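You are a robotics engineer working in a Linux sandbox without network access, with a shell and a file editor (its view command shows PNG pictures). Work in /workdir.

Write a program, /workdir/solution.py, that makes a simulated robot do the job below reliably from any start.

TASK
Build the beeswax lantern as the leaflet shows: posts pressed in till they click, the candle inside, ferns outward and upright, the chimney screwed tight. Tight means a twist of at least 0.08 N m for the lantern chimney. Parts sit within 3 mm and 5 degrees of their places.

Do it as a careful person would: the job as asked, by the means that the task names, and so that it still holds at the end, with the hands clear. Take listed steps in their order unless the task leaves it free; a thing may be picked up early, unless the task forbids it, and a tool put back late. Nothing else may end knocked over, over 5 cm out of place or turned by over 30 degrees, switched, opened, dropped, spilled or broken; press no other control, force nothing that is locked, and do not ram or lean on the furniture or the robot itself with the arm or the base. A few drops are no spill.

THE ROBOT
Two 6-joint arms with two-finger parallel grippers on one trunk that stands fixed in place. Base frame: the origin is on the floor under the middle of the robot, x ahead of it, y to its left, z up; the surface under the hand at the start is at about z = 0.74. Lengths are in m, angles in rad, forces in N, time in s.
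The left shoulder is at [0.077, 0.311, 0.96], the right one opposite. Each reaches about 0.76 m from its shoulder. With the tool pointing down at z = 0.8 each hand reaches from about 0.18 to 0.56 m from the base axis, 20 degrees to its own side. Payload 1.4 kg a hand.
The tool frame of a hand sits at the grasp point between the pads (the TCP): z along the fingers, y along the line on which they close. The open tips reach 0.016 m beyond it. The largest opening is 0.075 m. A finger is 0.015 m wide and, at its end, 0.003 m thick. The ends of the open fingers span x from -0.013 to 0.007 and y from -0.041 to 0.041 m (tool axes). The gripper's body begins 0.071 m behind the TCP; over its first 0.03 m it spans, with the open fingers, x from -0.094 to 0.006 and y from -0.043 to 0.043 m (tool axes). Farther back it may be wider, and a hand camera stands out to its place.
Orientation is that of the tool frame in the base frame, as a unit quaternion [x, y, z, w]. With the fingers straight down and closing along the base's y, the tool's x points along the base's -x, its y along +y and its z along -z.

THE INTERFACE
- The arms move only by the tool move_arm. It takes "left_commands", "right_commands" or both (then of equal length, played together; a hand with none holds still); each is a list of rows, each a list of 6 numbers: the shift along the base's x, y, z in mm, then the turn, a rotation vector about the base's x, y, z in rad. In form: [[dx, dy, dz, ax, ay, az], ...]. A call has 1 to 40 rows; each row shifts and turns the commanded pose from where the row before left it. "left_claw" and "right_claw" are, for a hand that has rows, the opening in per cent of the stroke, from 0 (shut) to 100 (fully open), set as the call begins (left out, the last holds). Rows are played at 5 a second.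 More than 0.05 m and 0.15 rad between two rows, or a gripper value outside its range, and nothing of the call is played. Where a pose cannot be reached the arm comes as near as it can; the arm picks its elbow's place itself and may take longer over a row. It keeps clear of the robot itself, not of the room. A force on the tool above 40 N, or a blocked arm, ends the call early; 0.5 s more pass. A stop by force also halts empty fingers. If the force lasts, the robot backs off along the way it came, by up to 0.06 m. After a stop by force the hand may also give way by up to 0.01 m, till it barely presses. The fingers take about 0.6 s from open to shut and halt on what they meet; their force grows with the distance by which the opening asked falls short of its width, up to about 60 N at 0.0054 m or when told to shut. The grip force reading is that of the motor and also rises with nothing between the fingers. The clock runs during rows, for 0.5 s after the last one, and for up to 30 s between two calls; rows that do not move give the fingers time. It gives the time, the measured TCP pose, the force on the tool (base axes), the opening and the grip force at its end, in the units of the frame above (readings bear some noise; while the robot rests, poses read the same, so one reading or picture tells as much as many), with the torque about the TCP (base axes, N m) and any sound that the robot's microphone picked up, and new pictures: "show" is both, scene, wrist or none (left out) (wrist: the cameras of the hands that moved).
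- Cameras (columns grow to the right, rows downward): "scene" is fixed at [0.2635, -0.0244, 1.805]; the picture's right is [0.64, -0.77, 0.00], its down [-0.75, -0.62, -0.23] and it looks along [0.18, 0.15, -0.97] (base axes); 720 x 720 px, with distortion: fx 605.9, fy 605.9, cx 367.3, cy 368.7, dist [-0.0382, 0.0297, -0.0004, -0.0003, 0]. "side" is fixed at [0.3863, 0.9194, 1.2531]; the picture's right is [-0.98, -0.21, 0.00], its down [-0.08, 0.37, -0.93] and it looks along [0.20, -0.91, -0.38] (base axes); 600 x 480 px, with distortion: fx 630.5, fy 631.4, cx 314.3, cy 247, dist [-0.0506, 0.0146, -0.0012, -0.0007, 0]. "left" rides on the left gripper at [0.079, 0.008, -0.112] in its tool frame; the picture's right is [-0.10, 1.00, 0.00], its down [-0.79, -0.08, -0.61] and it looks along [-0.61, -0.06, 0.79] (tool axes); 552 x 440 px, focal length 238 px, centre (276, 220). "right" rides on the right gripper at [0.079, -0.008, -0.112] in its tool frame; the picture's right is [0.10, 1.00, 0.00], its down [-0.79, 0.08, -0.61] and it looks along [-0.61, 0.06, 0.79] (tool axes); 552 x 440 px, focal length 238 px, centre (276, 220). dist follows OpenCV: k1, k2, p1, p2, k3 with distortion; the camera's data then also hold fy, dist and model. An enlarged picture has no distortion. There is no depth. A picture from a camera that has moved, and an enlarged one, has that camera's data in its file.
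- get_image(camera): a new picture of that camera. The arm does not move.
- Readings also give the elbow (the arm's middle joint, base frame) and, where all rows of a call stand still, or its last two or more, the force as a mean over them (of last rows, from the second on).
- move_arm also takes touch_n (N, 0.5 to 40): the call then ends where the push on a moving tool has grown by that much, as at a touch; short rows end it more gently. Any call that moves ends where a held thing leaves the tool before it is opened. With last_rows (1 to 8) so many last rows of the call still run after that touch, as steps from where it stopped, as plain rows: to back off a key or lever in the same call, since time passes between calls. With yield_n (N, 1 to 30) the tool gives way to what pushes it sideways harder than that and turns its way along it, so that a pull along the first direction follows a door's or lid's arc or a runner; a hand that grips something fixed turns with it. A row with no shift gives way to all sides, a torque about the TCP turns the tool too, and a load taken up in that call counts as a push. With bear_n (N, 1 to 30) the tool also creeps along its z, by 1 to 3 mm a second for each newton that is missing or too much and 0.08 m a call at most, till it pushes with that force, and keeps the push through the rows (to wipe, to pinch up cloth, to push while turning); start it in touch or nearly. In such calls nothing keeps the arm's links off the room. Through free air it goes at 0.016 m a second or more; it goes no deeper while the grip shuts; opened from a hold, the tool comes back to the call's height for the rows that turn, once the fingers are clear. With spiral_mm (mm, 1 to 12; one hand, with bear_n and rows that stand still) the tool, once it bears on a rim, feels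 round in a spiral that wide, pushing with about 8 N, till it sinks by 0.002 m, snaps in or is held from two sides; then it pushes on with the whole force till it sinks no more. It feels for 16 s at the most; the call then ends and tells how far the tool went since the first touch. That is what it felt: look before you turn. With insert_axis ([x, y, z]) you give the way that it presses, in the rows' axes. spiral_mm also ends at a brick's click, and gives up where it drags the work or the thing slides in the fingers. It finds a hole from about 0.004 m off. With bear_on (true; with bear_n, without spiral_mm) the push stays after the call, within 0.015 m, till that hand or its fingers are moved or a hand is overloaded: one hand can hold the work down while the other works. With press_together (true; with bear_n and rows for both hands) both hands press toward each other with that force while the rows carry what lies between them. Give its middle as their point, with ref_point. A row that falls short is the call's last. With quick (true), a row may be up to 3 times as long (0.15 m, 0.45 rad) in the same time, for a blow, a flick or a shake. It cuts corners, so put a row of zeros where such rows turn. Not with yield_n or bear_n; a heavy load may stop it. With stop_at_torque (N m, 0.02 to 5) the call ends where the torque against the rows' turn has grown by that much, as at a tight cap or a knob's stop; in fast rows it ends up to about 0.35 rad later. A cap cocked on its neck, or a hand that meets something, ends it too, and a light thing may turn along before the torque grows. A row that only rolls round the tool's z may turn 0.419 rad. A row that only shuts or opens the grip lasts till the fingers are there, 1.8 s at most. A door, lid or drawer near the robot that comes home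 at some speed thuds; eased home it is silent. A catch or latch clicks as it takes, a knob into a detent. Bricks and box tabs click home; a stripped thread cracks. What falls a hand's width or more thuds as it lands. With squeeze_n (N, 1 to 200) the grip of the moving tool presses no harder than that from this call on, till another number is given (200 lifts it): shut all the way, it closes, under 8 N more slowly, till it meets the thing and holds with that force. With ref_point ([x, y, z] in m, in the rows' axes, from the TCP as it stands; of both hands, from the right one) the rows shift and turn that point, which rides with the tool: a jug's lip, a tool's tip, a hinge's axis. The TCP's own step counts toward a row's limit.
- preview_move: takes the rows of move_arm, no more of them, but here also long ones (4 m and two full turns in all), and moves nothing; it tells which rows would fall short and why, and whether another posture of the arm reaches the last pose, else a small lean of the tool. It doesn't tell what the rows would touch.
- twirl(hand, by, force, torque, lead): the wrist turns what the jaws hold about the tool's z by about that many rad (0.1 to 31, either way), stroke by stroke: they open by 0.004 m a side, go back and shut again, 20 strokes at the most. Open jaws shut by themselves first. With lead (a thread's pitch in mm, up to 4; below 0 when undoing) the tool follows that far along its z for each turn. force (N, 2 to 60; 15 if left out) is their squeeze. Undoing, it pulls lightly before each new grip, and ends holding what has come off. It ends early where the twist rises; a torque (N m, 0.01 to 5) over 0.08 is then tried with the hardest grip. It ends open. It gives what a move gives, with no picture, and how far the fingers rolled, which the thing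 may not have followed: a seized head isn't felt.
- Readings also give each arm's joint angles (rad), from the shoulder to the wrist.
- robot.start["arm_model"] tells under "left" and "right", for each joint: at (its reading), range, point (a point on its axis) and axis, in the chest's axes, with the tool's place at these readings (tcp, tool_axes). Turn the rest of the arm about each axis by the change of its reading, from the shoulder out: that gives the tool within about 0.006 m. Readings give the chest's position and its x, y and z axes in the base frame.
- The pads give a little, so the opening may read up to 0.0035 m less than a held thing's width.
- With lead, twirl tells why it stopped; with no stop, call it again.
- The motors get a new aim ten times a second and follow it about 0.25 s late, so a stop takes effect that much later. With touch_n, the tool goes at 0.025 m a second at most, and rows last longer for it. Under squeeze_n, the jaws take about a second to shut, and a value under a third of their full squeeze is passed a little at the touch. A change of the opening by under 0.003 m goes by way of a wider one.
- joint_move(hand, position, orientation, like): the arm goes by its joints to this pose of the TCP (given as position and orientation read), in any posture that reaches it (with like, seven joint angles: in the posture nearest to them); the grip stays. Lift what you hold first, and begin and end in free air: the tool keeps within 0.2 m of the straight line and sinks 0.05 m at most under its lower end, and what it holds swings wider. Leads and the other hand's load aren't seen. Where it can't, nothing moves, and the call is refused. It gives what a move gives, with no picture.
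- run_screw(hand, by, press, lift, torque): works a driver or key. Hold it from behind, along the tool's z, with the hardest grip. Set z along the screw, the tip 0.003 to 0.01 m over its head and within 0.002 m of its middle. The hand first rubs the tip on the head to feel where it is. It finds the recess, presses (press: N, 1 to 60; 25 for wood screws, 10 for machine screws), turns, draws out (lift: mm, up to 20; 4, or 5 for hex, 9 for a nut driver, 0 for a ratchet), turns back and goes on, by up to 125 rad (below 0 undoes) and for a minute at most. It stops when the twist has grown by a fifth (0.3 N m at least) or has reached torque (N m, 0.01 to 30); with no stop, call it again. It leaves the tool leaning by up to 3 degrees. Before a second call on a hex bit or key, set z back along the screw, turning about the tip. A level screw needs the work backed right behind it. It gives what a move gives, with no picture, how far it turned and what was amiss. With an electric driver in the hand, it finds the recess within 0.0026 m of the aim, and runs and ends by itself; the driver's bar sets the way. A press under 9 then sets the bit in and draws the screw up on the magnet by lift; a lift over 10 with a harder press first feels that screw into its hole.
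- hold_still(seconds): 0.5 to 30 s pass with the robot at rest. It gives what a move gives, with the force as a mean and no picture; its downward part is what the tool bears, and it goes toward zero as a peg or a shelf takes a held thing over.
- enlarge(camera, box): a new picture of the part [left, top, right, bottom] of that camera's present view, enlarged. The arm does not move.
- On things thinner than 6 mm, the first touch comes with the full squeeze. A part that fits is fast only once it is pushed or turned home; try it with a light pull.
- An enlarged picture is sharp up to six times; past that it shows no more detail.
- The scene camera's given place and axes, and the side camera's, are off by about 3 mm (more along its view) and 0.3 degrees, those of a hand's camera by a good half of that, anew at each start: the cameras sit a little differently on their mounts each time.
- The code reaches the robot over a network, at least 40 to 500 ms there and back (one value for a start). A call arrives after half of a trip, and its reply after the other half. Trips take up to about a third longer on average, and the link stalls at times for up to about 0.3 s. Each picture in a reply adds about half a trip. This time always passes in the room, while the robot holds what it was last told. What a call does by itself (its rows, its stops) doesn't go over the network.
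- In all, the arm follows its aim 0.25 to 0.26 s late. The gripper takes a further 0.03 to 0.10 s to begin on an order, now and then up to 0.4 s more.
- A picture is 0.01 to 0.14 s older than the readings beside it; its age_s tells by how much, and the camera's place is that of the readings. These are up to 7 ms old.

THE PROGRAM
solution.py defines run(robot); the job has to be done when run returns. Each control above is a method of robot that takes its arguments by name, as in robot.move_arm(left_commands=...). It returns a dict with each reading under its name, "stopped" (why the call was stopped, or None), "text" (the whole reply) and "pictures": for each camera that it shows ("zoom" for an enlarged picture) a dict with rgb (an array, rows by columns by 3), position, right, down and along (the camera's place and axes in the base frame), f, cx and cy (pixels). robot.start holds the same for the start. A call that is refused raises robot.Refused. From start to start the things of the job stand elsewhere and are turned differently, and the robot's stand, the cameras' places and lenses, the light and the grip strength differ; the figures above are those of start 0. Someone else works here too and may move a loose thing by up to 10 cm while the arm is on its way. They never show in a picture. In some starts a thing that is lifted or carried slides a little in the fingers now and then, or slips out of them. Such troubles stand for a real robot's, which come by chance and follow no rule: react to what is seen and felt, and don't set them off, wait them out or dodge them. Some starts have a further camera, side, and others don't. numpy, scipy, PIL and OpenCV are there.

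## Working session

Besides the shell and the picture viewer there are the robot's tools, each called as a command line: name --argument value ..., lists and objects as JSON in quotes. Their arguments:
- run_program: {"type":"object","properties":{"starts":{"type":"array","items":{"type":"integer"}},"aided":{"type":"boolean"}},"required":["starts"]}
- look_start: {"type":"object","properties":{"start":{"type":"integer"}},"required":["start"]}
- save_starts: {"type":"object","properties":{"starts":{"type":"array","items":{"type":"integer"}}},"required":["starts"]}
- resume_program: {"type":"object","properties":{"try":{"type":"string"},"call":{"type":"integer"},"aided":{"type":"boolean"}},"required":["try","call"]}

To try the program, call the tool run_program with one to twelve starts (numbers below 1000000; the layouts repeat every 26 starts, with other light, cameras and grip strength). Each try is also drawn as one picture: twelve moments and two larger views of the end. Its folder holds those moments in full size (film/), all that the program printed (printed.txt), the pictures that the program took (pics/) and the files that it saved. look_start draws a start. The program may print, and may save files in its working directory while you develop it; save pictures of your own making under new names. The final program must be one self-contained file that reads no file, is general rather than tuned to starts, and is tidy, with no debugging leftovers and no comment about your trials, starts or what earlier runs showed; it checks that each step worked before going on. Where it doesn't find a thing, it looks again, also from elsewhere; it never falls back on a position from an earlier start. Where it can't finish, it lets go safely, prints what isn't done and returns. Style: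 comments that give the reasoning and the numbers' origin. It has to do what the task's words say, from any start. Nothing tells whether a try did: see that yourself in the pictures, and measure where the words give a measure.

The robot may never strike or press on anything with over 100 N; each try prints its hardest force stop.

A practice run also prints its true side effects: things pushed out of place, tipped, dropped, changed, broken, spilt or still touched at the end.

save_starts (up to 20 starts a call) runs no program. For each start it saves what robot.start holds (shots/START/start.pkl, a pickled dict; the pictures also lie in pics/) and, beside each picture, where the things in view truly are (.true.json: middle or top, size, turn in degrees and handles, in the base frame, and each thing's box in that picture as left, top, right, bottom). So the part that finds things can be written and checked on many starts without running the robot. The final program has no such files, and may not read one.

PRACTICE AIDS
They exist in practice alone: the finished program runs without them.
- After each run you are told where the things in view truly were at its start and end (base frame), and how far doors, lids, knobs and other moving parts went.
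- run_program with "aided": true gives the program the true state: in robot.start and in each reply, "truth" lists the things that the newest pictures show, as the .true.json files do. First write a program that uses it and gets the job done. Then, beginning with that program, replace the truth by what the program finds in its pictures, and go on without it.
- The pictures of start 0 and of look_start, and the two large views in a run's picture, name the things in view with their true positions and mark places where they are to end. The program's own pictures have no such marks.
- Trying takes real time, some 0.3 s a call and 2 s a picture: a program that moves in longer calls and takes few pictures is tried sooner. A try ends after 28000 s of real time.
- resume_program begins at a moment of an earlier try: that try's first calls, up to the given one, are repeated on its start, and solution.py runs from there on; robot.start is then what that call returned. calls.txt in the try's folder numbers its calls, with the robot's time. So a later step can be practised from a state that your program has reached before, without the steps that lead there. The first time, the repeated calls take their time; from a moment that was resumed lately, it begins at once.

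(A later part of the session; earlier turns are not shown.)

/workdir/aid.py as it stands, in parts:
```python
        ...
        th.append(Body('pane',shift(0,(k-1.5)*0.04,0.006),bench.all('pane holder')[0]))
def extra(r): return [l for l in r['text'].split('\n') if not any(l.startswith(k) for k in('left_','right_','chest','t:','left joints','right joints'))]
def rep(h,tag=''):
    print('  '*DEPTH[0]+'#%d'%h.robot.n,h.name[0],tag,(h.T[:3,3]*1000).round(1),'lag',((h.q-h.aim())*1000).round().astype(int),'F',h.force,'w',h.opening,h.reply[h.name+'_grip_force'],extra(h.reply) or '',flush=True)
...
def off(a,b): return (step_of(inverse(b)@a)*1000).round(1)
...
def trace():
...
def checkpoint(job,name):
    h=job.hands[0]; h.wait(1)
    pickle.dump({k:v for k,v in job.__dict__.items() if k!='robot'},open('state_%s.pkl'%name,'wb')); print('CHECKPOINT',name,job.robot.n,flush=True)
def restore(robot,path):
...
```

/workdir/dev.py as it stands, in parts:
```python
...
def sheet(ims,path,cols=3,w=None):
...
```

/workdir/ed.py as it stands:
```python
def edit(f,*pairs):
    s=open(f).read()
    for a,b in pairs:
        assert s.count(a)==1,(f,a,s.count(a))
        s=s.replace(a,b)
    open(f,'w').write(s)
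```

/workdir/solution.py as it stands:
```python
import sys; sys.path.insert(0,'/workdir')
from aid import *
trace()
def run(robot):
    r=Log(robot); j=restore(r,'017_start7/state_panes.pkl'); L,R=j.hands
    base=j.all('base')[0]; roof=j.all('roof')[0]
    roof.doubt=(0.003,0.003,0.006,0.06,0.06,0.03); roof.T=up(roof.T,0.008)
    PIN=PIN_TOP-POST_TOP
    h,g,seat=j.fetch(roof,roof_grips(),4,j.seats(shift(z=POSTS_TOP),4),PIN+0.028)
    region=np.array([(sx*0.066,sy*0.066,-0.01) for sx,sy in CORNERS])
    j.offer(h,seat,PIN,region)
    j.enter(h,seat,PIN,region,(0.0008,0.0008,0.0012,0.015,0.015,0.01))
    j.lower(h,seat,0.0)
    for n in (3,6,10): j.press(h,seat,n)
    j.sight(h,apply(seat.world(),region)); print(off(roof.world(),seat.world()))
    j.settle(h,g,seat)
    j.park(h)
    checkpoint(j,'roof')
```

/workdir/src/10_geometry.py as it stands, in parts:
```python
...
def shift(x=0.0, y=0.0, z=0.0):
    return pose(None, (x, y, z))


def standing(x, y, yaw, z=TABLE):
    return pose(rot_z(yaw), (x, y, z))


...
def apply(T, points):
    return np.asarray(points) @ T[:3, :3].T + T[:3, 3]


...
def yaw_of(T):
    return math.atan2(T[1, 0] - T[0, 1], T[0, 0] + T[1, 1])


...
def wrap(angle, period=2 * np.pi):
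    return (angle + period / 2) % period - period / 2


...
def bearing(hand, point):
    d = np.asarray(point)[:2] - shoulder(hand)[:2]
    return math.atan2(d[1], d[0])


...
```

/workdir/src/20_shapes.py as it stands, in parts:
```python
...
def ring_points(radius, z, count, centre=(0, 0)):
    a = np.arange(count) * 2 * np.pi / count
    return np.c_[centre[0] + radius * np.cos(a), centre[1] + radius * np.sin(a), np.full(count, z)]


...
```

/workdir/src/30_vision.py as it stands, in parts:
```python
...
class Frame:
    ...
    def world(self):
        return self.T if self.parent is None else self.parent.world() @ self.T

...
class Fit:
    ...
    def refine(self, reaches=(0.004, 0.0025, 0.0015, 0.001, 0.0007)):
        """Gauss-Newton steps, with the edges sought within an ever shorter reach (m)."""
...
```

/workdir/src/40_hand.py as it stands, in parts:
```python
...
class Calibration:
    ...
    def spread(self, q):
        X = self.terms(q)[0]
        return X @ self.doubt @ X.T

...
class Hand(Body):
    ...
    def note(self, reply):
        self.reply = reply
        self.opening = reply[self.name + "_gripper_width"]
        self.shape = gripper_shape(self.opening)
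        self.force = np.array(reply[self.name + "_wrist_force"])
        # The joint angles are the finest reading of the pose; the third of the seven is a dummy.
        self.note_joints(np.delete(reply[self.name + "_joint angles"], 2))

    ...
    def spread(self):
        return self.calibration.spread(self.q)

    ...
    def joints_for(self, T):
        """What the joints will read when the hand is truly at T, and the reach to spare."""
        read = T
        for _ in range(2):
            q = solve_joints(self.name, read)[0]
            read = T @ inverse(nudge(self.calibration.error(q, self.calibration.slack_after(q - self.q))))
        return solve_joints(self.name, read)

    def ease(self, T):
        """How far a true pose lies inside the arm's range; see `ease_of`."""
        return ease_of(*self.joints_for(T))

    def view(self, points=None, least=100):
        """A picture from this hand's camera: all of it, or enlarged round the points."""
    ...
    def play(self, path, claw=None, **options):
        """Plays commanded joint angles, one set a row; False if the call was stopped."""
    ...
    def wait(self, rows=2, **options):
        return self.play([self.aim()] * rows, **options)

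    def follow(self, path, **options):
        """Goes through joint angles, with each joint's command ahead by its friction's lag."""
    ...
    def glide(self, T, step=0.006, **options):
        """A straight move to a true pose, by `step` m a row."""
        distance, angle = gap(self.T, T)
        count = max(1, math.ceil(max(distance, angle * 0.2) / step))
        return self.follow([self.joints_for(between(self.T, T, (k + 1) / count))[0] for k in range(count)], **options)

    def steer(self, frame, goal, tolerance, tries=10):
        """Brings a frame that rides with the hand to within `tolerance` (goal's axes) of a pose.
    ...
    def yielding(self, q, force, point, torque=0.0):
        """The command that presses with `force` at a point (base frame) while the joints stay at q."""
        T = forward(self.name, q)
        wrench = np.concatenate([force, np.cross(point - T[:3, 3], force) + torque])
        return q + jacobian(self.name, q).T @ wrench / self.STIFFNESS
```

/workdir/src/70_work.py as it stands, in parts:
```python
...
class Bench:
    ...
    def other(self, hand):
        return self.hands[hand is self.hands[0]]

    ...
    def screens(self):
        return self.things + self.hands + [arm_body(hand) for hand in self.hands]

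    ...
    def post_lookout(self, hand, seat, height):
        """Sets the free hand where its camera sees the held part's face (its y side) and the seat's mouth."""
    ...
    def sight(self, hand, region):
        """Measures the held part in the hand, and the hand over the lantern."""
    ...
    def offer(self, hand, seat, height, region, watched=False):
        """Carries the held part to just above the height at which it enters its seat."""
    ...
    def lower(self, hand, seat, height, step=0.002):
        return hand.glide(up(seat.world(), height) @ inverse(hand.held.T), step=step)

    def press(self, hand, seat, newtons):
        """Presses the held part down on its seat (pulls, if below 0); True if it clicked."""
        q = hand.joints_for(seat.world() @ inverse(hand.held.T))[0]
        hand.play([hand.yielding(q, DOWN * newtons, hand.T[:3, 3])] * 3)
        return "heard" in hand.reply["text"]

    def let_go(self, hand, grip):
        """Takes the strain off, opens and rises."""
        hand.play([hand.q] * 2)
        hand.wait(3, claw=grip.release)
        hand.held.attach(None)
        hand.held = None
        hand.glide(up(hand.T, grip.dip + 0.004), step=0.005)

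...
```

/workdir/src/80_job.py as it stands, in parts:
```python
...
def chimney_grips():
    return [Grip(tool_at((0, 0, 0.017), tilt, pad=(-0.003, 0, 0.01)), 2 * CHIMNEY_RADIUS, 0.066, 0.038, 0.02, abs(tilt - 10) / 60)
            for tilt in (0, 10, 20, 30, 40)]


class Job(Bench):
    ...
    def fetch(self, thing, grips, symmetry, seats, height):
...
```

```bash
cd /workdir; cut -c1-200 runs/021_start7/out.txt | head -30; sed -n '236,246p;580,605p' runs/021_start7/calls.txt | tr '\n' ';'; echo; sed -n '236,246p;580,605p' runs/017_start7/calls.txt | tr '\n' ';'
```

```text
> fetch(roof,.,4,.,0.038) #2
  > choose(roof,.,.,.,0.038) #2
    = (0.0048,left,grip(tilt 15),[0 0 0],.)
  > take(left,roof,grip(tilt 15)) #2
    > reach_for(left,roof,grip(tilt 15)) #2
      > travel(right,[ 170 -520 1020]) #2
        #3 r  [ 169.1 -520.9 1020.7] lag [  2   4  -2 -10   9   1] F [ 0.3 -0.5  1.2] w 0.0138 0.1 ['stops so far: 1, the hardest at 40 N']
      > travel(left,[565 316 818]) #3
        #4 l claw 0.059 [565.2 317.2 817.6] lag [ -4  -2 -10  16  -4  -7] F [-2.8  0.3 -0.1] w 0.0592 0.0 ['stops so far: 1, the hardest at 40 N']
      > look(left,roof) #4
        fit 1 locate roof 0.93/386 | roof [-0.4, 0.1, 2.1, -35.6, 89.7, 7.9]
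      #7 l  [574.9 318.7 785.7] lag [  3 -16  15  -9   8  -7] F [-5.2 -0.9  1.4] w 0.0592 0.2 ['stops so far: 1, the hardest at 40 N']
      > look(left,roof) #7
        fit 2 locate roof 0.89/366 | hand [0.0, 0.4, 0.1, -0.9, -0.4, 0.0] roof [-0.1, -0.6, 0.1, -1.2, 0.5, -1.3]
      #10 l  [575.8 317.7 785.7] lag [ 1  0 -9  4  5 -6] F [-2.8 -0.1  0.1] w 0.0592 0.0 ['stops so far: 1, the hardest at 40 N']
      steer True 1 [-0.7  0.1 -0.3  5.3 -2.1 -1.6]
      #11 l  [575.2 318.1 768.2] lag [ -4 -13  -3   3  -8  -4] F [0.4 1.2 1.3] w 0.0592 0.1 ['stops so far: 1, the hardest at 40 N']
    #12 l claw 0.000 [575.2 317.3 768. ] lag [  0 -11  -6   5  -5  -2] F [-3.4 -0.6  1.4] w 0.0452 59.1 ['stops so far: 1, the hardest at 40 N']
    #13 l  [572.5 317.8 786.5] lag [ 2 20 13 -7  6  3] F [ 4.1  0.8 -2.6] w 0.0452 59.0 ['stops so far: 1, the hardest at 40 N']
  = (left,grip(tilt 15),.)
> offer(left,.,0.01,.) #13
  > travel(left,[322   1 933]) #13
    #14 l  [349.7   3.6 948.5] lag [-30 -19 -13 -54  64  -1] F [6.1 1.1 4.4] w 0.0452 58.6 ['stops so far: 1, the hardest at 40 N']
  > sight(left,.) #14
    fit 3 locate base 0.00/32 candle 0.03/128 post 0.16/108 pane 0.16/130 | hand [0.1, -0.0, -0.0, -1.2, 1.5, -0.9] base [-0.1, 0.2, 0.0, 0.4, -0.3, -11.8]
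    !! TROUBLE the base is not where it was
  !! TROUBLE the base is not where it was
236 360.9 s move_arm;237 366.6 s move_arm;238 368.5 s move_arm;239 371.2 s move_arm;240 367.6 s move_arm;241 368.5 s joint_move;242 369.4 s joint_move;243 375.0 s move_arm;244 375.1 s get_image;245 375.4 s enlarge;246 378.4 s move_arm;580 787.7 s move_arm;581 794.1 s move_arm;582 795.4 s move_arm;583 796.5 s move_arm;584 797.9 s move_arm;585 800.2 s move_arm;586 801.0 s move_arm;587 801.9 s joint_move;588 802.8 s joint_move;589 808.1 s move_arm;590 812.5 s move_arm;591 812.6 s get_image;592 812.9 s enlarge;593 815.5 s move_arm;594 815.7 s get_image;595 815.9 s enlarge;596 817.5 s move_arm;597 819.4 s move_arm;598 821.0 s move_arm;599 823.3 s move_arm;600 828.6 s move_arm;601 828.7 s get_image;602 828.9 s enlarge;
236 360.9 s move_arm;237 366.6 s move_arm;238 368.5 s move_arm;239 371.2 s move_arm;240 367.6 s move_arm;241 368.5 s joint_move;242 369.4 s joint_move;243 375.0 s move_arm;244 375.1 s get_image;245 375.4 s enlarge;246 378.4 s move_arm;580 809.7 s move_arm;581 816.1 s move_arm;582 817.4 s move_arm;583 818.5 s move_arm;584 819.9 s move_arm;585 822.2 s move_arm;586 823.0 s move_arm;
```

View /workdir/runs/021_start7/film.png

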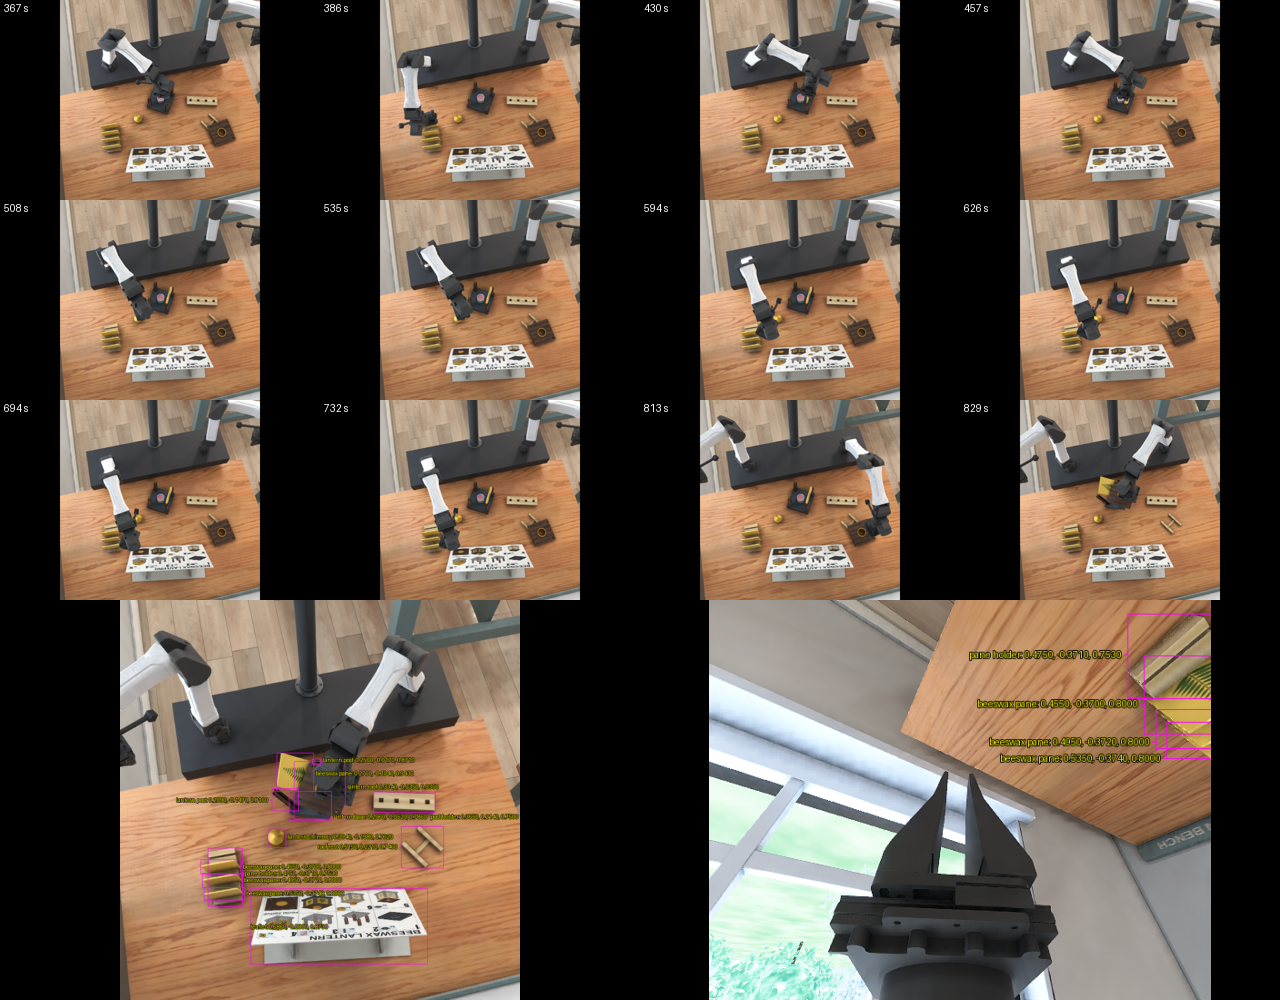

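```bash
cd /workdir; sed -i 's#017_start7/state_panes.pkl#014_start7/state_candle.pkl#' solution.py; sed -i "s/('left_','right_','chest','t:',/('left_','right_','chest','t:','stops so far',/" aid.py
python - <<'E'
import sys; sys.path.insert(0,'/workdir')
from ed import edit
edit('solution.py',("    checkpoint(j,'roof')\n","""    ch=j.all('chimney')[0]
    def keep(tag,h):
        v=h.view(apply(base.world(),ring_points(0.035,POSTS_TOP+0.015,8).tolist()+[(0,0,POSTS_TOP+0.06)]),60); cv2.imwrite(tag+'.jpg',v.image[:,:,::-1])
    seats=j.seats(shift(z=POSTS_TOP+RING_TOP-0.007),12)
    h,g,seat=j.fetch(ch,chimney_grips(),24,seats,0.035)
    region=ring_points(0.03,0,8)
    j.offer(h,seat,0.007,region)
    j.post_lookout(h,seat,0.0)
    o=j.other(h)
    keep('a',o)
    j.sight(h,apply(seat.world(),region))
    tol=(0.0006,0.0006,0.0012,0.012,0.012,0.05)
    h.steer(ch,up(seat.world(),0.009),tol)
    keep('b',o)
    j.lower(h,seat,0.0)
    j.press(h,seat,2)
    keep('c',o)
    j.sight(h,apply(seat.world(),region)); print(off(ch.world(),seat.world()))
    j.let_go(h,g)
    keep('d',o)
    checkpoint(j,'chimney')
"""))
E
```

```text
(no output)
```

resume_program --try "014_start7" --call 240

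```text
start 7: the program ran to its end; ended at 499 s after 73 calls; force stops 0; side effects: none; picture: runs/022_start7/film.png
truly, at the start (base frame, m): lantern base middle [0.407, -0.05, 0.753], turned -140.0 degrees; votive candle middle [0.489, -0.485, 0.765], turned 82.0 degrees; beeswax pane middle [0.415, -0.369, 0.8], turned -92.0 degrees; beeswax pane middle [0.455, -0.37, 0.8], turned -92.0 degrees; beeswax pane middle [0.495, -0.372, 0.8], turned -92.0 degrees; beeswax pane middle [0.535, -0.374, 0.8], turned -92.0 degrees; lantern roof middle [0.585, 0.275, 0.755], turned -83.0 degrees; lantern post middle [0.386, 0.283, 0.814], turned -105.0 degrees; lantern post middle [0.374, 0.237, 0.814], turned -105.0 degrees; lantern post middle [0.361, 0.19, 0.814], turned -105.0 degrees; lantern post middle [0.349, 0.144, 0.814], turned -105.0 degrees; lantern chimney middle [0.394, -0.198, 0.762], turned 166.0 degrees; post holder middle [0.367, 0.213, 0.75], turned -105.0 degrees; pane holder middle [0.475, -0.371, 0.753], turned -92.0 degrees; roof rest middle [0.515, 0.231, 0.746], turned -58.0 degrees; leaflet middle [0.686, -0.08, 0.873], turned -99.0 degrees
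truly, at the end (base frame, m): lantern base middle [0.305, -0.038, 0.753], turned -121.0 degrees; votive candle middle [0.304, -0.038, 0.785], turned 148.0 degrees; beeswax pane middle [0.415, -0.369, 0.8], turned -92.0 degrees; beeswax pane middle [0.455, -0.37, 0.8], turned -92.0 degrees; beeswax pane middle [0.495, -0.372, 0.8], turned -92.0 degrees; beeswax pane middle [0.535, -0.374, 0.8], turned -92.0 degrees; lantern roof middle [0.305, -0.038, 0.883], turned -122.0 degrees; lantern post middle [0.288, 0.034, 0.82], turned -122.0 degrees; lantern post middle [0.234, -0.055, 0.82], turned -122.0 degrees; lantern post middle [0.377, -0.021, 0.82], turned -122.0 degrees; lantern post middle [0.322, -0.109, 0.82], turned -123.0 degrees; lantern chimney middle [0.305, -0.038, 0.908], turned -152.0 degrees; post holder middle [0.365, 0.214, 0.75], turned -105.0 degrees; leaflet middle [0.686, -0.08, 0.873], turned -99.0 degrees; roof rest middle [0.515, 0.231, 0.746], turned -58.0 degrees; pane holder middle [0.475, -0.371, 0.753], turned -92.0 degrees
[ WARN:0@121.843] global loadsave.cpp:1063 imwrite_ Unsupported depth image for selected encoder is fallbacked to CV_8U.
```

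```bash
cd /workdir; grep -E "fit|off|steer|=|heard|> (press|lower|enter)|^\[" runs/022_start7/out.txt | sed 's/^ *//; s/  */ /g' | cut -c1-190; python -c "
from lib import *
sheet(['runs/022_start7/%s.jpg'%c for c in 'abcd'],'v/a.jpg',2)"
```

```text
= (0.0048,left,grip(tilt 15),[0 0 0],.)
fit 1 locate roof 0.94/382 | roof [0.0, -0.2, 2.0, -36.6, 89.9, 7.2]
fit 2 locate roof 0.89/368 | hand [-0.1, 0.2, 0.1, -0.4, -0.4, -0.2] roof [-0.3, -0.3, 0.1, -0.4, 0.6, -1.7]
steer True 1 [ 0.4 0.4 -0.4 2.9 2.5 -0.5]
= (left,grip(tilt 15),.)
> offer(left,.,0.01,.) #13
fit 3 locate base 0.89/73 candle 0.00/0 post 0.79/244 | hand [0.6, -0.0, 0.9, -0.4, -1.6, -0.2] base [-0.0, 0.4, 0.1, -0.9, 0.1, -4.1]
fit 4 locate roof 0.48/313 | roof [-0.3, -1.0, -1.3, 2.8, -29.3, -8.3]
fit 5 refine base 0.94/67 candle 0.00/0 post 0.84/224 roof 0.48/314 | roof [-0.4, -1.0, -1.3, 2.7, -29.6, -7.8] base [-0.0, 0.4, 0.1, -0.9, 0.1, -4.0] hand [0.6, -0.0, 0.9, -0.4, -1.5, -0.2]
> enter(left,.,0.01,.,(0.0008,0.0008,0.0012,0.015,0.015,0.01)) #17
steer True 1 [-1.2 -0.3 -0.1 1.6 6.9 -0.4]
fit 6 locate base 0.92/67 candle 0.00/0 post 0.84/222 | hand [-0.0, -0.1, 0.1, -1.1, -0.3, 0.4] base [-0.1, -0.1, 0.0, -0.2, -0.9, 1.8]
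fit 7 locate roof 0.56/319 | roof [-1.9, 0.8, 0.9, 8.0, 13.0, -22.4]
fit 8 refine base 0.92/64 candle 0.00/0 post 0.90/207 roof 0.53/319 | roof [-1.8, 0.9, 0.9, 7.4, 12.2, -20.3] base [-0.1, -0.1, 0.0, -0.3, -1.0, 1.8] hand [-0.0, -0.1, 0.1, -1.2, -0.3, 0.4]
steer True 5 [ 0. 0.2 -0.7 7.2 8.6 1.8]
steer False 1 [ 1. -0. 1.9 5.1 2. 1.7]
> lower(left,.,0.0) #26
= True
off [-0.1 -0.4 4.5 -3.7 -6. 4.1]
> press(left,.,3) #27
= False
off [-0. -0.4 -0.6 -2.4 2.6 11.2]
> press(left,.,6) #28
= False
off [-0.2 -0.4 -1.4 -1.9 4.5 11.2]
> press(left,.,10) #29
= False
off [-0.5 -0.3 -1.6 -1.6 5.5 11.2]
fit 9 locate base 0.81/61 candle 0.00/0 post 0.79/211 | hand [-0.4, -0.1, -0.3, 0.7, -1.8, -0.5] base [-0.2, -0.7, -0.0, -0.9, 0.2, -1.3]
fit 10 locate roof 0.50/330 | roof [-0.1, -0.3, -0.7, 4.0, -22.3, -13.2]
fit 11 refine base 0.84/59 candle 0.00/0 post 0.83/199 roof 0.46/332 | roof [0.5, -0.6, -1.1, 1.0, -29.4, -5.6] base [-0.2, -0.7, -0.0, -0.9, 0.3, -1.3] hand [-0.4, -0.1, -0.4, 0.8, -1.8, -0
[ 2. -1.3 -2.2 -9.1 -27.6 27.8]
= (0.5581,right,grip(tilt 10),[0 0 0],.)
fit 12 locate chimney 0.82/162 | hand [-0.7, 0.7, -1.1, -2.3, -3.5, 0.4] chimney [-0.4, -0.6, -0.0, -0.5, 0.8, -0.0]
fit 13 locate chimney 0.80/162 | hand [-0.0, 0.3, -0.1, -0.2, -1.9, 0.2] chimney [-0.1, -0.7, -0.0, -0.1, 1.6, -0.0]
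steer True 1 [ 0.6 -0.1 -1. 0.6 2.5 0.5]
= (right,grip(tilt 10),.)
> offer(right,.,0.007,.) #46
fit 14 locate base 0.76/55 roof 0.83/177 candle 0.00/0 post 0.82/64 | hand [-1.0, 0.6, 0.4, 0.5, 1.3, -1.6] base [0.6, 0.5, 0.0, -0.7, 0.8, -6.0]
fit 15 locate chimney 0.74/90 | chimney [1.3, -0.9, -0.1, 1.9, -44.0, -0.0]
fit 16 refine base 0.76/55 roof 0.84/177 candle 0.00/0 post 0.82/64 chimney 0.75/95 | chimney [1.4, -0.9, -0.2, 2.2, -45.9, -0.0] base [0.6, 0.5, 0.0, -0.7, 0.8, -5.9] hand [-1.0, 0.6, 0.4, 
fit 17 locate base 1.00/12 roof 0.84/338 candle 0.71/55 post 0.84/205 | hand [-1.1, -0.6, -1.4, 0.0, -1.1, 2.5] base [-0.6, 0.3, -0.0, 0.0, -1.1, 6.9]
fit 18 locate base 0.66/58 roof 0.92/148 candle 0.00/0 post 0.85/71 | hand [-0.3, -0.0, -0.2, -0.3, 0.3, -1.0] base [0.4, -0.0, -0.1, 0.0, 0.5, -4.7]
fit 19 locate chimney 0.52/138 | chimney [-5.7, -0.7, -8.5, -3.2, 58.7, -0.0]
fit 20 locate chimney 0.80/179 | chimney [4.1, 0.6, 9.6, 2.2, -21.0, 0.2]
fit 21 refine base 0.74/71 roof 0.85/494 candle 0.69/55 post 0.81/274 chimney 0.84/179 | chimney [-1.3, -0.1, 0.9, 0.5, 41.9, -0.0] base [-0.3, 0.3, -0.1, 0.1, -0.6, 4.3] hand [-1.0, -0.9, -
steer True 3 [-0.1 0.2 0.5 -5.4 4.3 4.3]
> lower(right,.,0.0) #61
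= True
off [-0.8 1. 3.9 0.4 4.1 1.9]
> press(right,.,2) #62
= False
off [-0.8 1. 3.9 0.4 4.1 1.9]
fit 22 locate base 1.00/11 roof 0.86/280 candle 0.82/52 post 0.84/207 | hand [0.0, 0.1, 0.0, -0.2, -0.1, 0.3] base [0.5, -0.0, 0.0, -0.1, -0.5, 1.5]
fit 23 locate base 0.89/62 roof 0.88/138 candle 0.00/0 post 0.85/110 | hand [0.0, -0.3, -0.1, 0.3, 0.6, 0.4] base [-0.1, -0.6, -0.0, 0.2, 0.4, 3.7]
fit 24 locate chimney 0.60/92 | chimney [0.9, 0.1, -0.8, 0.3, -28.1, 0.0]
fit 25 locate chimney 0.77/185 | chimney [-1.0, -0.1, 0.9, 1.1, 25.6, -0.1]
fit 26 refine base 0.89/73 roof 0.87/419 candle 0.83/52 post 0.84/315 chimney 0.79/185 | chimney [-0.0, 0.0, -0.0, 0.9, -1.5, 0.0] base [0.4, -0.3, 0.0, -0.1, -0.3, 3.0] hand [0.2, 0.0, -0.2
[-0.1 0. 4.1 0.3 2.1 -3.4]
```

View /workdir/v/a.jpg

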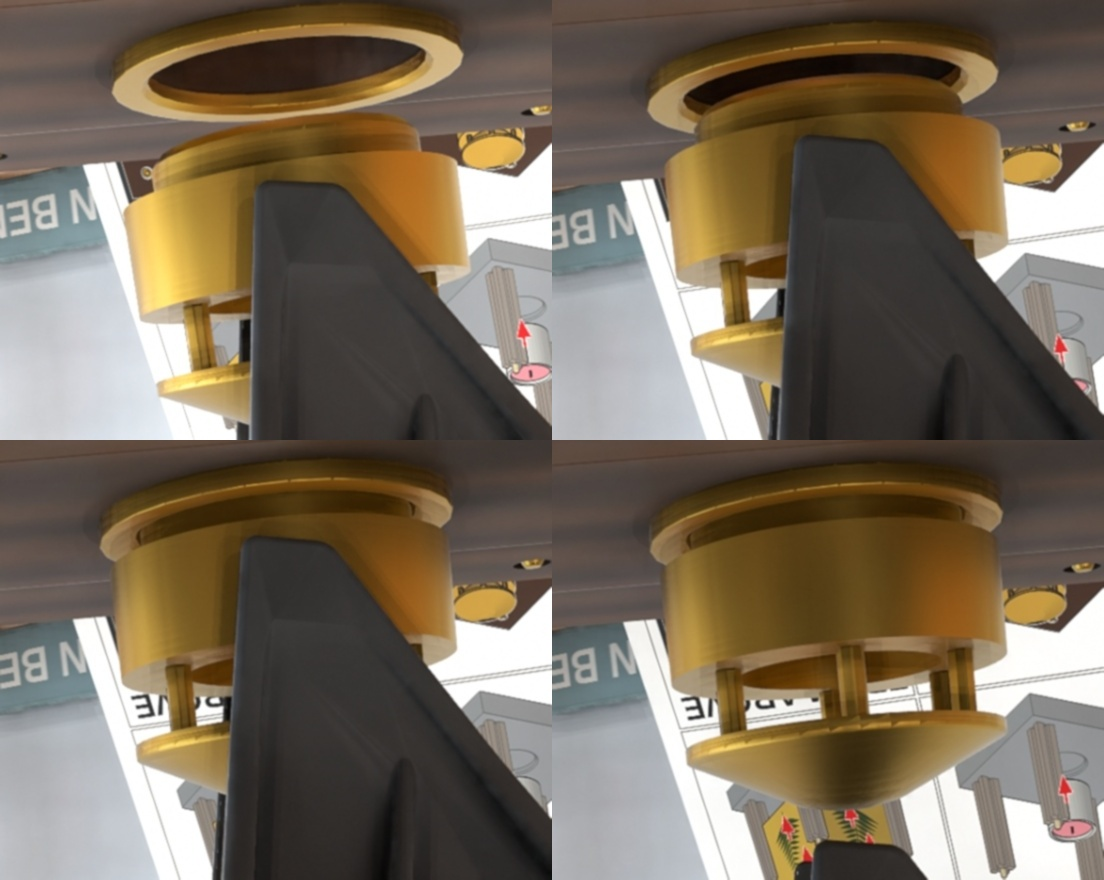

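```bash
cd /workdir; cp solution.py old/e22.py; cat > solution.py <<'E'
import sys; sys.path.insert(0,'/workdir')
from aid import *
trace()
def run(robot):
    r=Log(robot); j=restore(r,'022_start7/state_chimney.pkl'); L,R=j.hands
    base=j.all('base')[0]; ch=j.all('chimney')[0]; h=R
    def keep(tag,h):
        v=h.view(apply(base.world(),ring_points(0.035,POSTS_TOP+0.015,8).tolist()+[(0,0,POSTS_TOP+0.06)]),60); cv2.imwrite(tag+'.jpg',v.image[:,:,::-1].astype(np.uint8))
        f=Fit([v],[ch,j.all('roof')[0]],j.screens(),{ch:(0.001,0.001,0.002,0.02,0.02,0.001),L:L.spread()}).refine()
        print('CH',off(ch.world(),base.world()))
    keep('a',L)
    g=chimney_grips()[0]
    head=bearing('right',ch.world()[:3,3])
    ch.T=standing(*ch.T[:2,3],head,ch.T[2,3])
    h.glide(up(ch.world()@g.tool,0.04),claw=0.066)
    h.glide(ch.world()@g.tool,step=0.004)
    h.steer(h,ch.world()@g.tool,(0.0007,0.0007,0.001,0.01,0.01,0.05))
    for k in range(6):
        rp=r.twirl(hand='right',by=3.14,force=15,torque=0.2,lead=2.0)
        h.note(rp); print(extra(rp),rp['stopped'],rp['right_torque']); rep(h)
        keep('bcdefg'[k],L)
        if 'torque' in str(extra(rp)) and 'reached' in str(extra(rp)): break
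E
```

```text
(no output)
```

resume_program --try "022_start7" --call 313

```text
start 7: the program ran to its end; ended at 892 s after 17 calls; force stops 0; side effects: none; picture: runs/023_start7/film.png
truly, at the start (base frame, m): lantern base middle [0.407, -0.05, 0.753], turned -140.0 degrees; votive candle middle [0.489, -0.485, 0.765], turned 82.0 degrees; beeswax pane middle [0.415, -0.369, 0.8], turned -92.0 degrees; beeswax pane middle [0.455, -0.37, 0.8], turned -92.0 degrees; beeswax pane middle [0.495, -0.372, 0.8], turned -92.0 degrees; beeswax pane middle [0.535, -0.374, 0.8], turned -92.0 degrees; lantern roof middle [0.585, 0.275, 0.755], turned -83.0 degrees; lantern post middle [0.386, 0.283, 0.814], turned -105.0 degrees; lantern post middle [0.374, 0.237, 0.814], turned -105.0 degrees; lantern post middle [0.361, 0.19, 0.814], turned -105.0 degrees; lantern post middle [0.349, 0.144, 0.814], turned -105.0 degrees; lantern chimney middle [0.394, -0.198, 0.762], turned 166.0 degrees; post holder middle [0.367, 0.213, 0.75], turned -105.0 degrees; pane holder middle [0.475, -0.371, 0.753], turned -92.0 degrees; roof rest middle [0.515, 0.231, 0.746], turned -58.0 degrees; leaflet middle [0.686, -0.08, 0.873], turned -99.0 degrees
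truly, at the end (base frame, m): lantern base middle [0.305, -0.038, 0.753], turned -122.0 degrees; votive candle middle [0.304, -0.038, 0.785], turned 148.0 degrees; beeswax pane middle [0.415, -0.369, 0.8], turned -92.0 degrees; beeswax pane middle [0.455, -0.37, 0.8], turned -92.0 degrees; beeswax pane middle [0.495, -0.372, 0.8], turned -92.0 degrees; beeswax pane middle [0.535, -0.374, 0.8], turned -92.0 degrees; lantern roof middle [0.305, -0.038, 0.883], turned -122.0 degrees; lantern post middle [0.288, 0.034, 0.82], turned -122.0 degrees; lantern post middle [0.233, -0.055, 0.82], turned -122.0 degrees; lantern post middle [0.376, -0.021, 0.82], turned -122.0 degrees; lantern post middle [0.322, -0.109, 0.82], turned -123.0 degrees; lantern chimney middle [0.305, -0.038, 0.907], turned 10.0 degrees; post holder middle [0.365, 0.214, 0.75], turned -105.0 degrees; roof rest middle [0.515, 0.231, 0.746], turned -58.0 degrees; leaflet middle [0.686, -0.08, 0.873], turned -99.0 degrees; pane holder middle [0.475, -0.371, 0.753], turned -92.0 degrees
```

```bash
cd /workdir; cat runs/023_start7/out.txt | sed 's/^ *//; s/  */ /g' | cut -c1-330; python -c "
from lib import *
sheet(['runs/023_start7/%s.jpg'%c for c in 'abcdfg'],'v/a.jpg',3,w=400)"
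```

```text
fit 1 refine chimney 0.79/71 roof 0.93/38 | chimney [-0.0, 0.9, -0.7, 2.3, 3.6, -0.0] hand [0.0, 0.1, 0.3, 0.4, 1.9, 0.1]
CH [ 0. -0.9 146.4 -2.9 2.8 3138.2]
#4 r claw 0.066 [301.5 -40.2 952.2] lag [ 3 -7 5 -1 -5 -4] F [-2.6 -2. -1.9] w 0.0658 0.1 
#5 r [301.3 -39.6 913.3] lag [ -2 -11 -4 3 -5 -5] F [-1.3 -1.7 0.7] w 0.0658 0.0 
['fingers rolled: 2.758', 'strokes: 5'] None [0.02, -0.03, -0.03]
#6 r [301.1 -34.4 903.4] lag [-107 -219 335 -107 -2 2008] F [-0.5 0. 0.2] w 0.075 0.1 ['fingers rolled: 2.758', 'strokes: 5']
fit 2 refine chimney 0.82/52 roof 0.96/28 | chimney [0.0, -0.1, -0.9, 1.9, 2.4, 0.0] hand [0.1, -0.0, 0.1, 1.0, 1.5, -0.4]
CH [ 0. -0.8 145.5 0.8 2.5 2936.6]
['fingers rolled: 0.052', 'strokes: 3'] None [0.02, 0.0, -0.03]
#8 r [302.7 -36.4 902.5] lag [-115 -226 349 -116 -9 2041] F [-0.5 -0.5 -0.8] w 0.0749 0.2 ['fingers rolled: 0.052', 'strokes: 3']
fit 3 refine chimney 0.73/52 roof 0.96/28 | chimney [0.3, -0.2, -0.7, 25.1, -0.2, 0.0] hand [0.3, 0.2, -0.0, 0.1, 1.7, -0.9]
CH [ -0.2 -0.5 144.8 4.8 39.4 2936.3]
['fingers rolled: 0.0', 'strokes: 2', 'stopped: the twist at the wrist rose to the torque asked for'] the twist at the wrist rose to the torque asked for [0.0, -0.04, 0.01]
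#10 r [302.6 -39.8 903.3] lag [-114 -79 141 -63 -5 1003] F [-1.9 -1.2 -0.8] w 0.0749 0.0 ['fingers rolled: 0.0', 'strokes: 2', 'stopped: the twist at the wrist rose to the torque asked for']
fit 4 refine chimney 0.86/71 roof 0.92/23 | chimney [-0.5, 0.3, 0.8, -25.0, 3.0, 0.0] hand [0.2, 0.9, 0.1, -0.3, 0.8, -0.3]
CH [ 0.2 -0.8 145.6 -3.4 3.2 2936.6]
['fingers rolled: 0.035', 'strokes: 3'] None [-0.02, 0.03, 0.06]
#12 r [301.4 -38. 908.6] lag [-128 -212 307 -100 -11 1783] F [1.8 1.5 0.3] w 0.0751 0.1 ['fingers rolled: 0.035', 'strokes: 3']
fit 5 refine chimney 0.83/72 roof 0.97/32 | chimney [0.0, 0.4, 0.0, -0.4, -2.3, 0.0] hand [0.1, 0.8, 0.1, -0.7, 1.4, -1.1]
CH [ 0.1 -1.2 145.7 -0.2 2.3 2936.6]
['fingers rolled: 0.803', 'strokes: 3'] None [0.01, 0.03, 0.03]
#14 r [301.2 -40.9 905.2] lag [-133 -185 283 -96 -2 1619] F [1.1 0.9 1.1] w 0.0751 0.0 ['fingers rolled: 0.803', 'strokes: 3']
fit 6 refine chimney 0.81/72 roof 0.88/31 | chimney [-0.0, 0.2, -0.2, -0.9, 0.2, -0.0] hand [-0.1, 0.5, 0.2, -0.3, 1.4, -0.6]
CH [ 0.1 -1.5 145.5 -0.6 1. 2936.6]
['fingers rolled: 0.017', 'strokes: 2'] None [0.03, 0.05, 0.03]
#16 r [301. -38.1 903.2] lag [-114 -240 366 -126 -14 2029] F [0.8 1.3 1.2] w 0.075 0.1 ['fingers rolled: 0.017', 'strokes: 2']
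fit 7 refine chimney 0.80/56 roof 0.91/27 | chimney [0.1, -0.1, -0.0, 0.4, 1.3, -0.0] hand [0.1, 0.2, 0.1, -0.4, 1.6, -1.1]
CH [ 0.1 -1.4 145.4 -2.5 1.8 2936.6]
```

View /workdir/v/a.jpg

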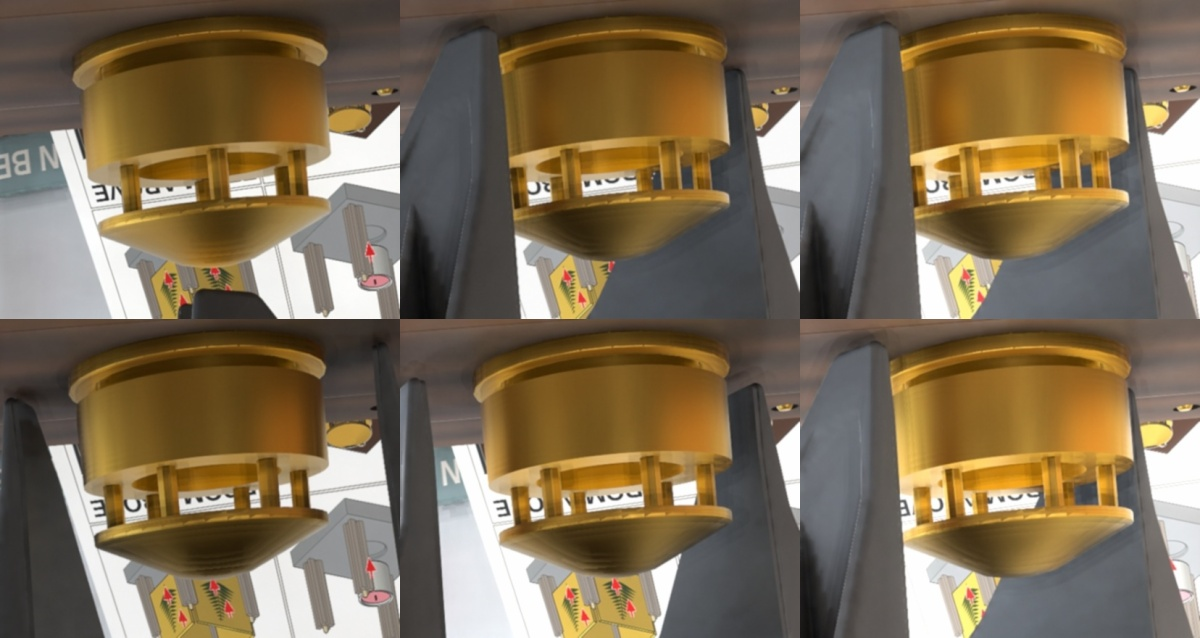

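```bash
cd /workdir; cat > solution.py <<'E'
import sys; sys.path.insert(0,'/workdir')
from aid import *
trace()
def run(robot):
    r=Log(robot); j=restore(r,'022_start7/state_chimney.pkl'); L,R=j.hands
    base=j.all('base')[0]; ch=j.all('chimney')[0]; h=R
    def keep(tag):
        v=L.view(apply(base.world(),ring_points(0.035,POSTS_TOP+0.015,8).tolist()+[(0,0,POSTS_TOP+0.06)]),60); cv2.imwrite(tag+'.jpg',v.image[:,:,::-1].astype(np.uint8))
        f=Fit([v],[ch,j.all('roof')[0]],j.screens(),{ch:(0.0003,0.0003,0.002,0.01,0.01,0.001),L:L.spread()}).refine()
        print('CH',off(ch.world(),base.world()))
    g=chimney_grips()[0]
    head=bearing('right',ch.world()[:3,3])
    def at(a,dz=0): return up(standing(*base.world()[:2,3],head+a,ch.world()[2,3])@g.tool,dz)
    print([round(h.ease(at(a)),2) for a in np.arange(-2,2.1,0.25)])
    h.glide(at(0,0.04),claw=0.062)
    h.glide(at(0),step=0.004)
    last=0; tight=0
    for k in range(9):
        h.follow([h.joints_for(at(a))[0] for a in np.linspace(last,0.9,12)])
        h.steer(h,at(0.9),(0.0007,0.0007,0.001,0.01,0.01,0.05))
        h.wait(6,claw=0,squeeze_n=10)
        a=0.9
        while a>-0.9:
            step=0.3 if k<5 else 0.1
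            path=[h.yielding(h.joints_for(at(b))[0],DOWN*1.5,h.T[:3,3]) for b in np.linspace(a,a-step,5)[1:]]
            h.follow(path); a-=step
            tz=h.reply['right_torque'][2]; print('T',k,round(a,2),h.reply['right_torque'],'yawlag',round(wrap(yaw_of(h.read)-yaw_of(h.command)),4))
            if tz>0.2: tight+=1
            if tight>3: break
        last=a
        h.play([h.q]*2); h.wait(3,claw=0.062)
        keep('s%d'%k)
        if tight>3: break
    checkpoint(j,'tight')
E
```

```text
(no output)
```

resume_program --try "022_start7" --call 313

```text
start 7: the program ran to its end; ended at 696 s after 111 calls; force stops 0; side effects: none; picture: runs/024_start7/film.png
truly, at the start (base frame, m): lantern base middle [0.407, -0.05, 0.753], turned -140.0 degrees; votive candle middle [0.489, -0.485, 0.765], turned 82.0 degrees; beeswax pane middle [0.415, -0.369, 0.8], turned -92.0 degrees; beeswax pane middle [0.455, -0.37, 0.8], turned -92.0 degrees; beeswax pane middle [0.495, -0.372, 0.8], turned -92.0 degrees; beeswax pane middle [0.535, -0.374, 0.8], turned -92.0 degrees; lantern roof middle [0.585, 0.275, 0.755], turned -83.0 degrees; lantern post middle [0.386, 0.283, 0.814], turned -105.0 degrees; lantern post middle [0.374, 0.237, 0.814], turned -105.0 degrees; lantern post middle [0.361, 0.19, 0.814], turned -105.0 degrees; lantern post middle [0.349, 0.144, 0.814], turned -105.0 degrees; lantern chimney middle [0.394, -0.198, 0.762], turned 166.0 degrees; post holder middle [0.367, 0.213, 0.75], turned -105.0 degrees; pane holder middle [0.475, -0.371, 0.753], turned -92.0 degrees; roof rest middle [0.515, 0.231, 0.746], turned -58.0 degrees; leaflet middle [0.686, -0.08, 0.873], turned -99.0 degrees
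truly, at the end (base frame, m): lantern base middle [0.305, -0.038, 0.753], turned -121.0 degrees; votive candle middle [0.304, -0.038, 0.785], turned 148.0 degrees; beeswax pane middle [0.415, -0.369, 0.8], turned -92.0 degrees; beeswax pane middle [0.455, -0.37, 0.8], turned -92.0 degrees; beeswax pane middle [0.495, -0.372, 0.8], turned -92.0 degrees; beeswax pane middle [0.535, -0.374, 0.8], turned -92.0 degrees; lantern roof middle [0.305, -0.038, 0.883], turned -122.0 degrees; lantern post middle [0.288, 0.034, 0.82], turned -122.0 degrees; lantern post middle [0.234, -0.055, 0.82], turned -122.0 degrees; lantern post middle [0.377, -0.021, 0.82], turned -122.0 degrees; lantern post middle [0.322, -0.109, 0.82], turned -123.0 degrees; lantern chimney middle [0.305, -0.038, 0.904], turned -152.0 degrees; post holder middle [0.365, 0.214, 0.75], turned -105.0 degrees; roof rest middle [0.515, 0.231, 0.746], turned -58.0 degrees; leaflet middle [0.686, -0.08, 0.873], turned -99.0 degrees; pane holder middle [0.475, -0.371, 0.753], turned -92.0 degrees
```

```bash
cd /workdir; grep -E "^T|^CH|^\[|heard|steer" runs/024_start7/out.txt | sed 's/^ *//; s/  */ /g' | awk '/^T/{printf "%s:%s/%s ", $3,$6,$8; next}{print}' | cut -c1-700; grep -E "^ *#" runs/024_start7/out.txt | tail -12 | sed 's/^ *//; s/  */ /g' | cut -c1-130; ls runs/024_start7/s*.jpg; python -c "
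from lib import *
import glob
sheet(sorted(glob.glob('runs/024_start7/s*.jpg'))[-3:],'v/a.jpg',3,w=400)"
```

```text
[np.float64(0.16), np.float64(0.41), np.float64(0.41), np.float64(0.39), np.float64(0.38), np.float64(0.36), np.float64(0.35), np.float64(0.35), np.float64(0.34), np.float64(0.35), np.float64(0.35), np.float64(0.36), np.float64(0.38), np.float64(0.39), np.float64(0.41), np.float64(0.42), np.float64(0.18)]
0.6:0.07]/-1.7351 0.3:0.07]/-1.0008 0.0:0.06]/-1.083 -0.3:0.03]/2.664 -0.6:0.0]/-2.7965 -0.9:0.05]/-2.6805 -1.2:0.06]/-1.7984 CH [ 0. -0.1 145.6 -3.5 2.2 3138.2]
steer True 2 [ 0.6 -0.3 0.5 -0.6 7.2 0.9]
0.6:0.04]/-0.0069 0.3:0.08]/0.0157 0.0:0.06]/-0.521 -0.3:0.01]/-3.0049 -0.6:0.06]/-2.9656 -0.9:0.06]/-2.1986 -1.2:0.08]/-0.2351 CH [ 0. -0.1 144.9 -3.3 3.1 3138.2]
steer True 1 [-0.6 0.3 0.6 -3.8 -2.1 -6.1]
0.6:0.01]/-1.2376 0.3:0.04]/-2.0857 0.0:0.03]/-1.2891 -0.3:0.04]/1.2059 -0.6:0.07]/2.1916 -0.9:0.05]/3.0301 -1.2:0.05]/3.0789 CH [ 0. -0.2 144.3 -3.7 1.4 3138.2]
steer True 1 [-0.7 0.5 0.5 -3.3 4.3 2.9]
0.6:0.06]/-1.1969 0.3:0.05]/-1.145 0.0:0.03]/-1.5663 -0.3:0.08]/3.0295 -0.6:0.04]/3.0309 -0.9:0.03]/3.1288 -1.2:0.08]/-2.7465 CH [ 0.1 -0.2 143.6 -3.2 1.7 3138.2]
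steer True 5 [-0.1 -0.1 0.9 1.1 0.2 1.8]
0.6:0.04]/-0.8354 0.3:0.0]/-1.335 0.0:0.02]/-1.3896 -0.3:0.06]/2.7005 -0.6:0.03]/-2.5096 -0.9:0.07]/-2.2101 -1.2:0.0]/0.0124 CH [ 0.1 -0.3 143. -3.2 2.3 3138.2]
steer True 1 [ 0.1 0.1 -0.2 -1. 0.8 -4.1]
0.8:0.02]/-0.0682 0.7:0.08]/-0.1846 0.6:0.03]/-0.6219 0.5:0.01]/-0.7218 0.4:0.09]/-0.4506 0.3:0.04]/-0.6036 0.2:0.04]/-0.2913 0.1:0.04]/-0.9953 0.0:0.07]/-1.0543 -0.1:0.05]/-1.0543 -0.2:0.06]/2.7184 -0.3:0.02]/2.1521 -0.4:0.06]/2.6473 -0.5:0.04]/2.7559 -0.6:0.05]/3.1215 -0.7:0.04]/-2.5229 -0.8:0.07]/-2.5656 -0.9:0.14]/-1.8338 -1.0:0.14]/-2.9076 CH [ 0.1 -0.5 142.4 -3.2 1.7 3138.2]
steer True 1 [ -0.4 0. -0.8 -0.4 1.6 -15.1]
0.8:0.18]/-0.0988 0.7:0.34]/-0.2711 0.6:0.22]/-0.6284 0.5:0.08]/-2.0661 0.4:0.33]/-2.0423 0.3:0.46]/-2.9283 CH [ 0.1 -0.6 142.1 -9.7 -14.8 3138.2]
CHECKPOINT tight 111
#97 r claw 0.062 [300.6 -39. 908.8] lag [ 2 1 0 3 -1 -3] F [-0.2 -0.5 -0.2] w 0.062 0.1 
#99 r [303.4 -40.9 908.4] lag [-1 15 -8 8 2 11] F [1.4 0.9 1.2] w 0.062 0.1 
#101 r claw 0.000 [304.5 -41.5 910.4] lag [ 0 11 -2 5 -6 4] F [ 1.1 2.5 -0.6] w 0.0513 13.3 
#102 r [303.3 -41. 910. ] lag [ 9 -14 -4 13 7 -21] F [-1. -1.5 1.7] w 0.0513 13.9 
#103 r [303.1 -41.2 909.3] lag [ 9 -15 0 10 4 -34] F [-1.7 0.3 3.6] w 0.0516 13.9 
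#104 r [303. -40.2 909. ] lag [ 8 -13 -3 9 0 -26] F [-2.2 -0.6 0.9] w 0.0512 10.7 
#105 r [303.5 -39.4 908.8] lag [ 6 -13 -2 2 -7 -12] F [-1.4 0.8 0.9] w 0.0511 6.0 
#106 r [303.2 -39.7 908.3] lag [ 9 -15 3 0 -6 -38] F [-3.1 -4.1 0.6] w 0.0504 9.6 
#107 r [304. -38. 908.7] lag [ 11 -16 1 -5 -10 -57] F [-2.3 -2. 0.2] w 0.0507 13.2 
#108 r [304.2 -38. 909.1] lag [ 1 1 -3 3 0 -5] F [-1.1 0.1 0.3] w 0.0507 12.7 
#109 r claw 0.062 [304.1 -37.9 909. ] lag [ 1 1 -3 3 -1 -5] F [-1.5 -0.4 0.2] w 0.0615 0.1 
#111 l [207.3 7.5 958.9] lag [0 0 0 0 0 0] F [ 0.3 0. -1. ] w 0.0744 0.0 
runs/024_start7/s0.jpg
runs/024_start7/s1.jpg
runs/024_start7/s2.jpg
runs/024_start7/s3.jpg
runs/024_start7/s4.jpg
runs/024_start7/s5.jpg
runs/024_start7/s6.jpg
```

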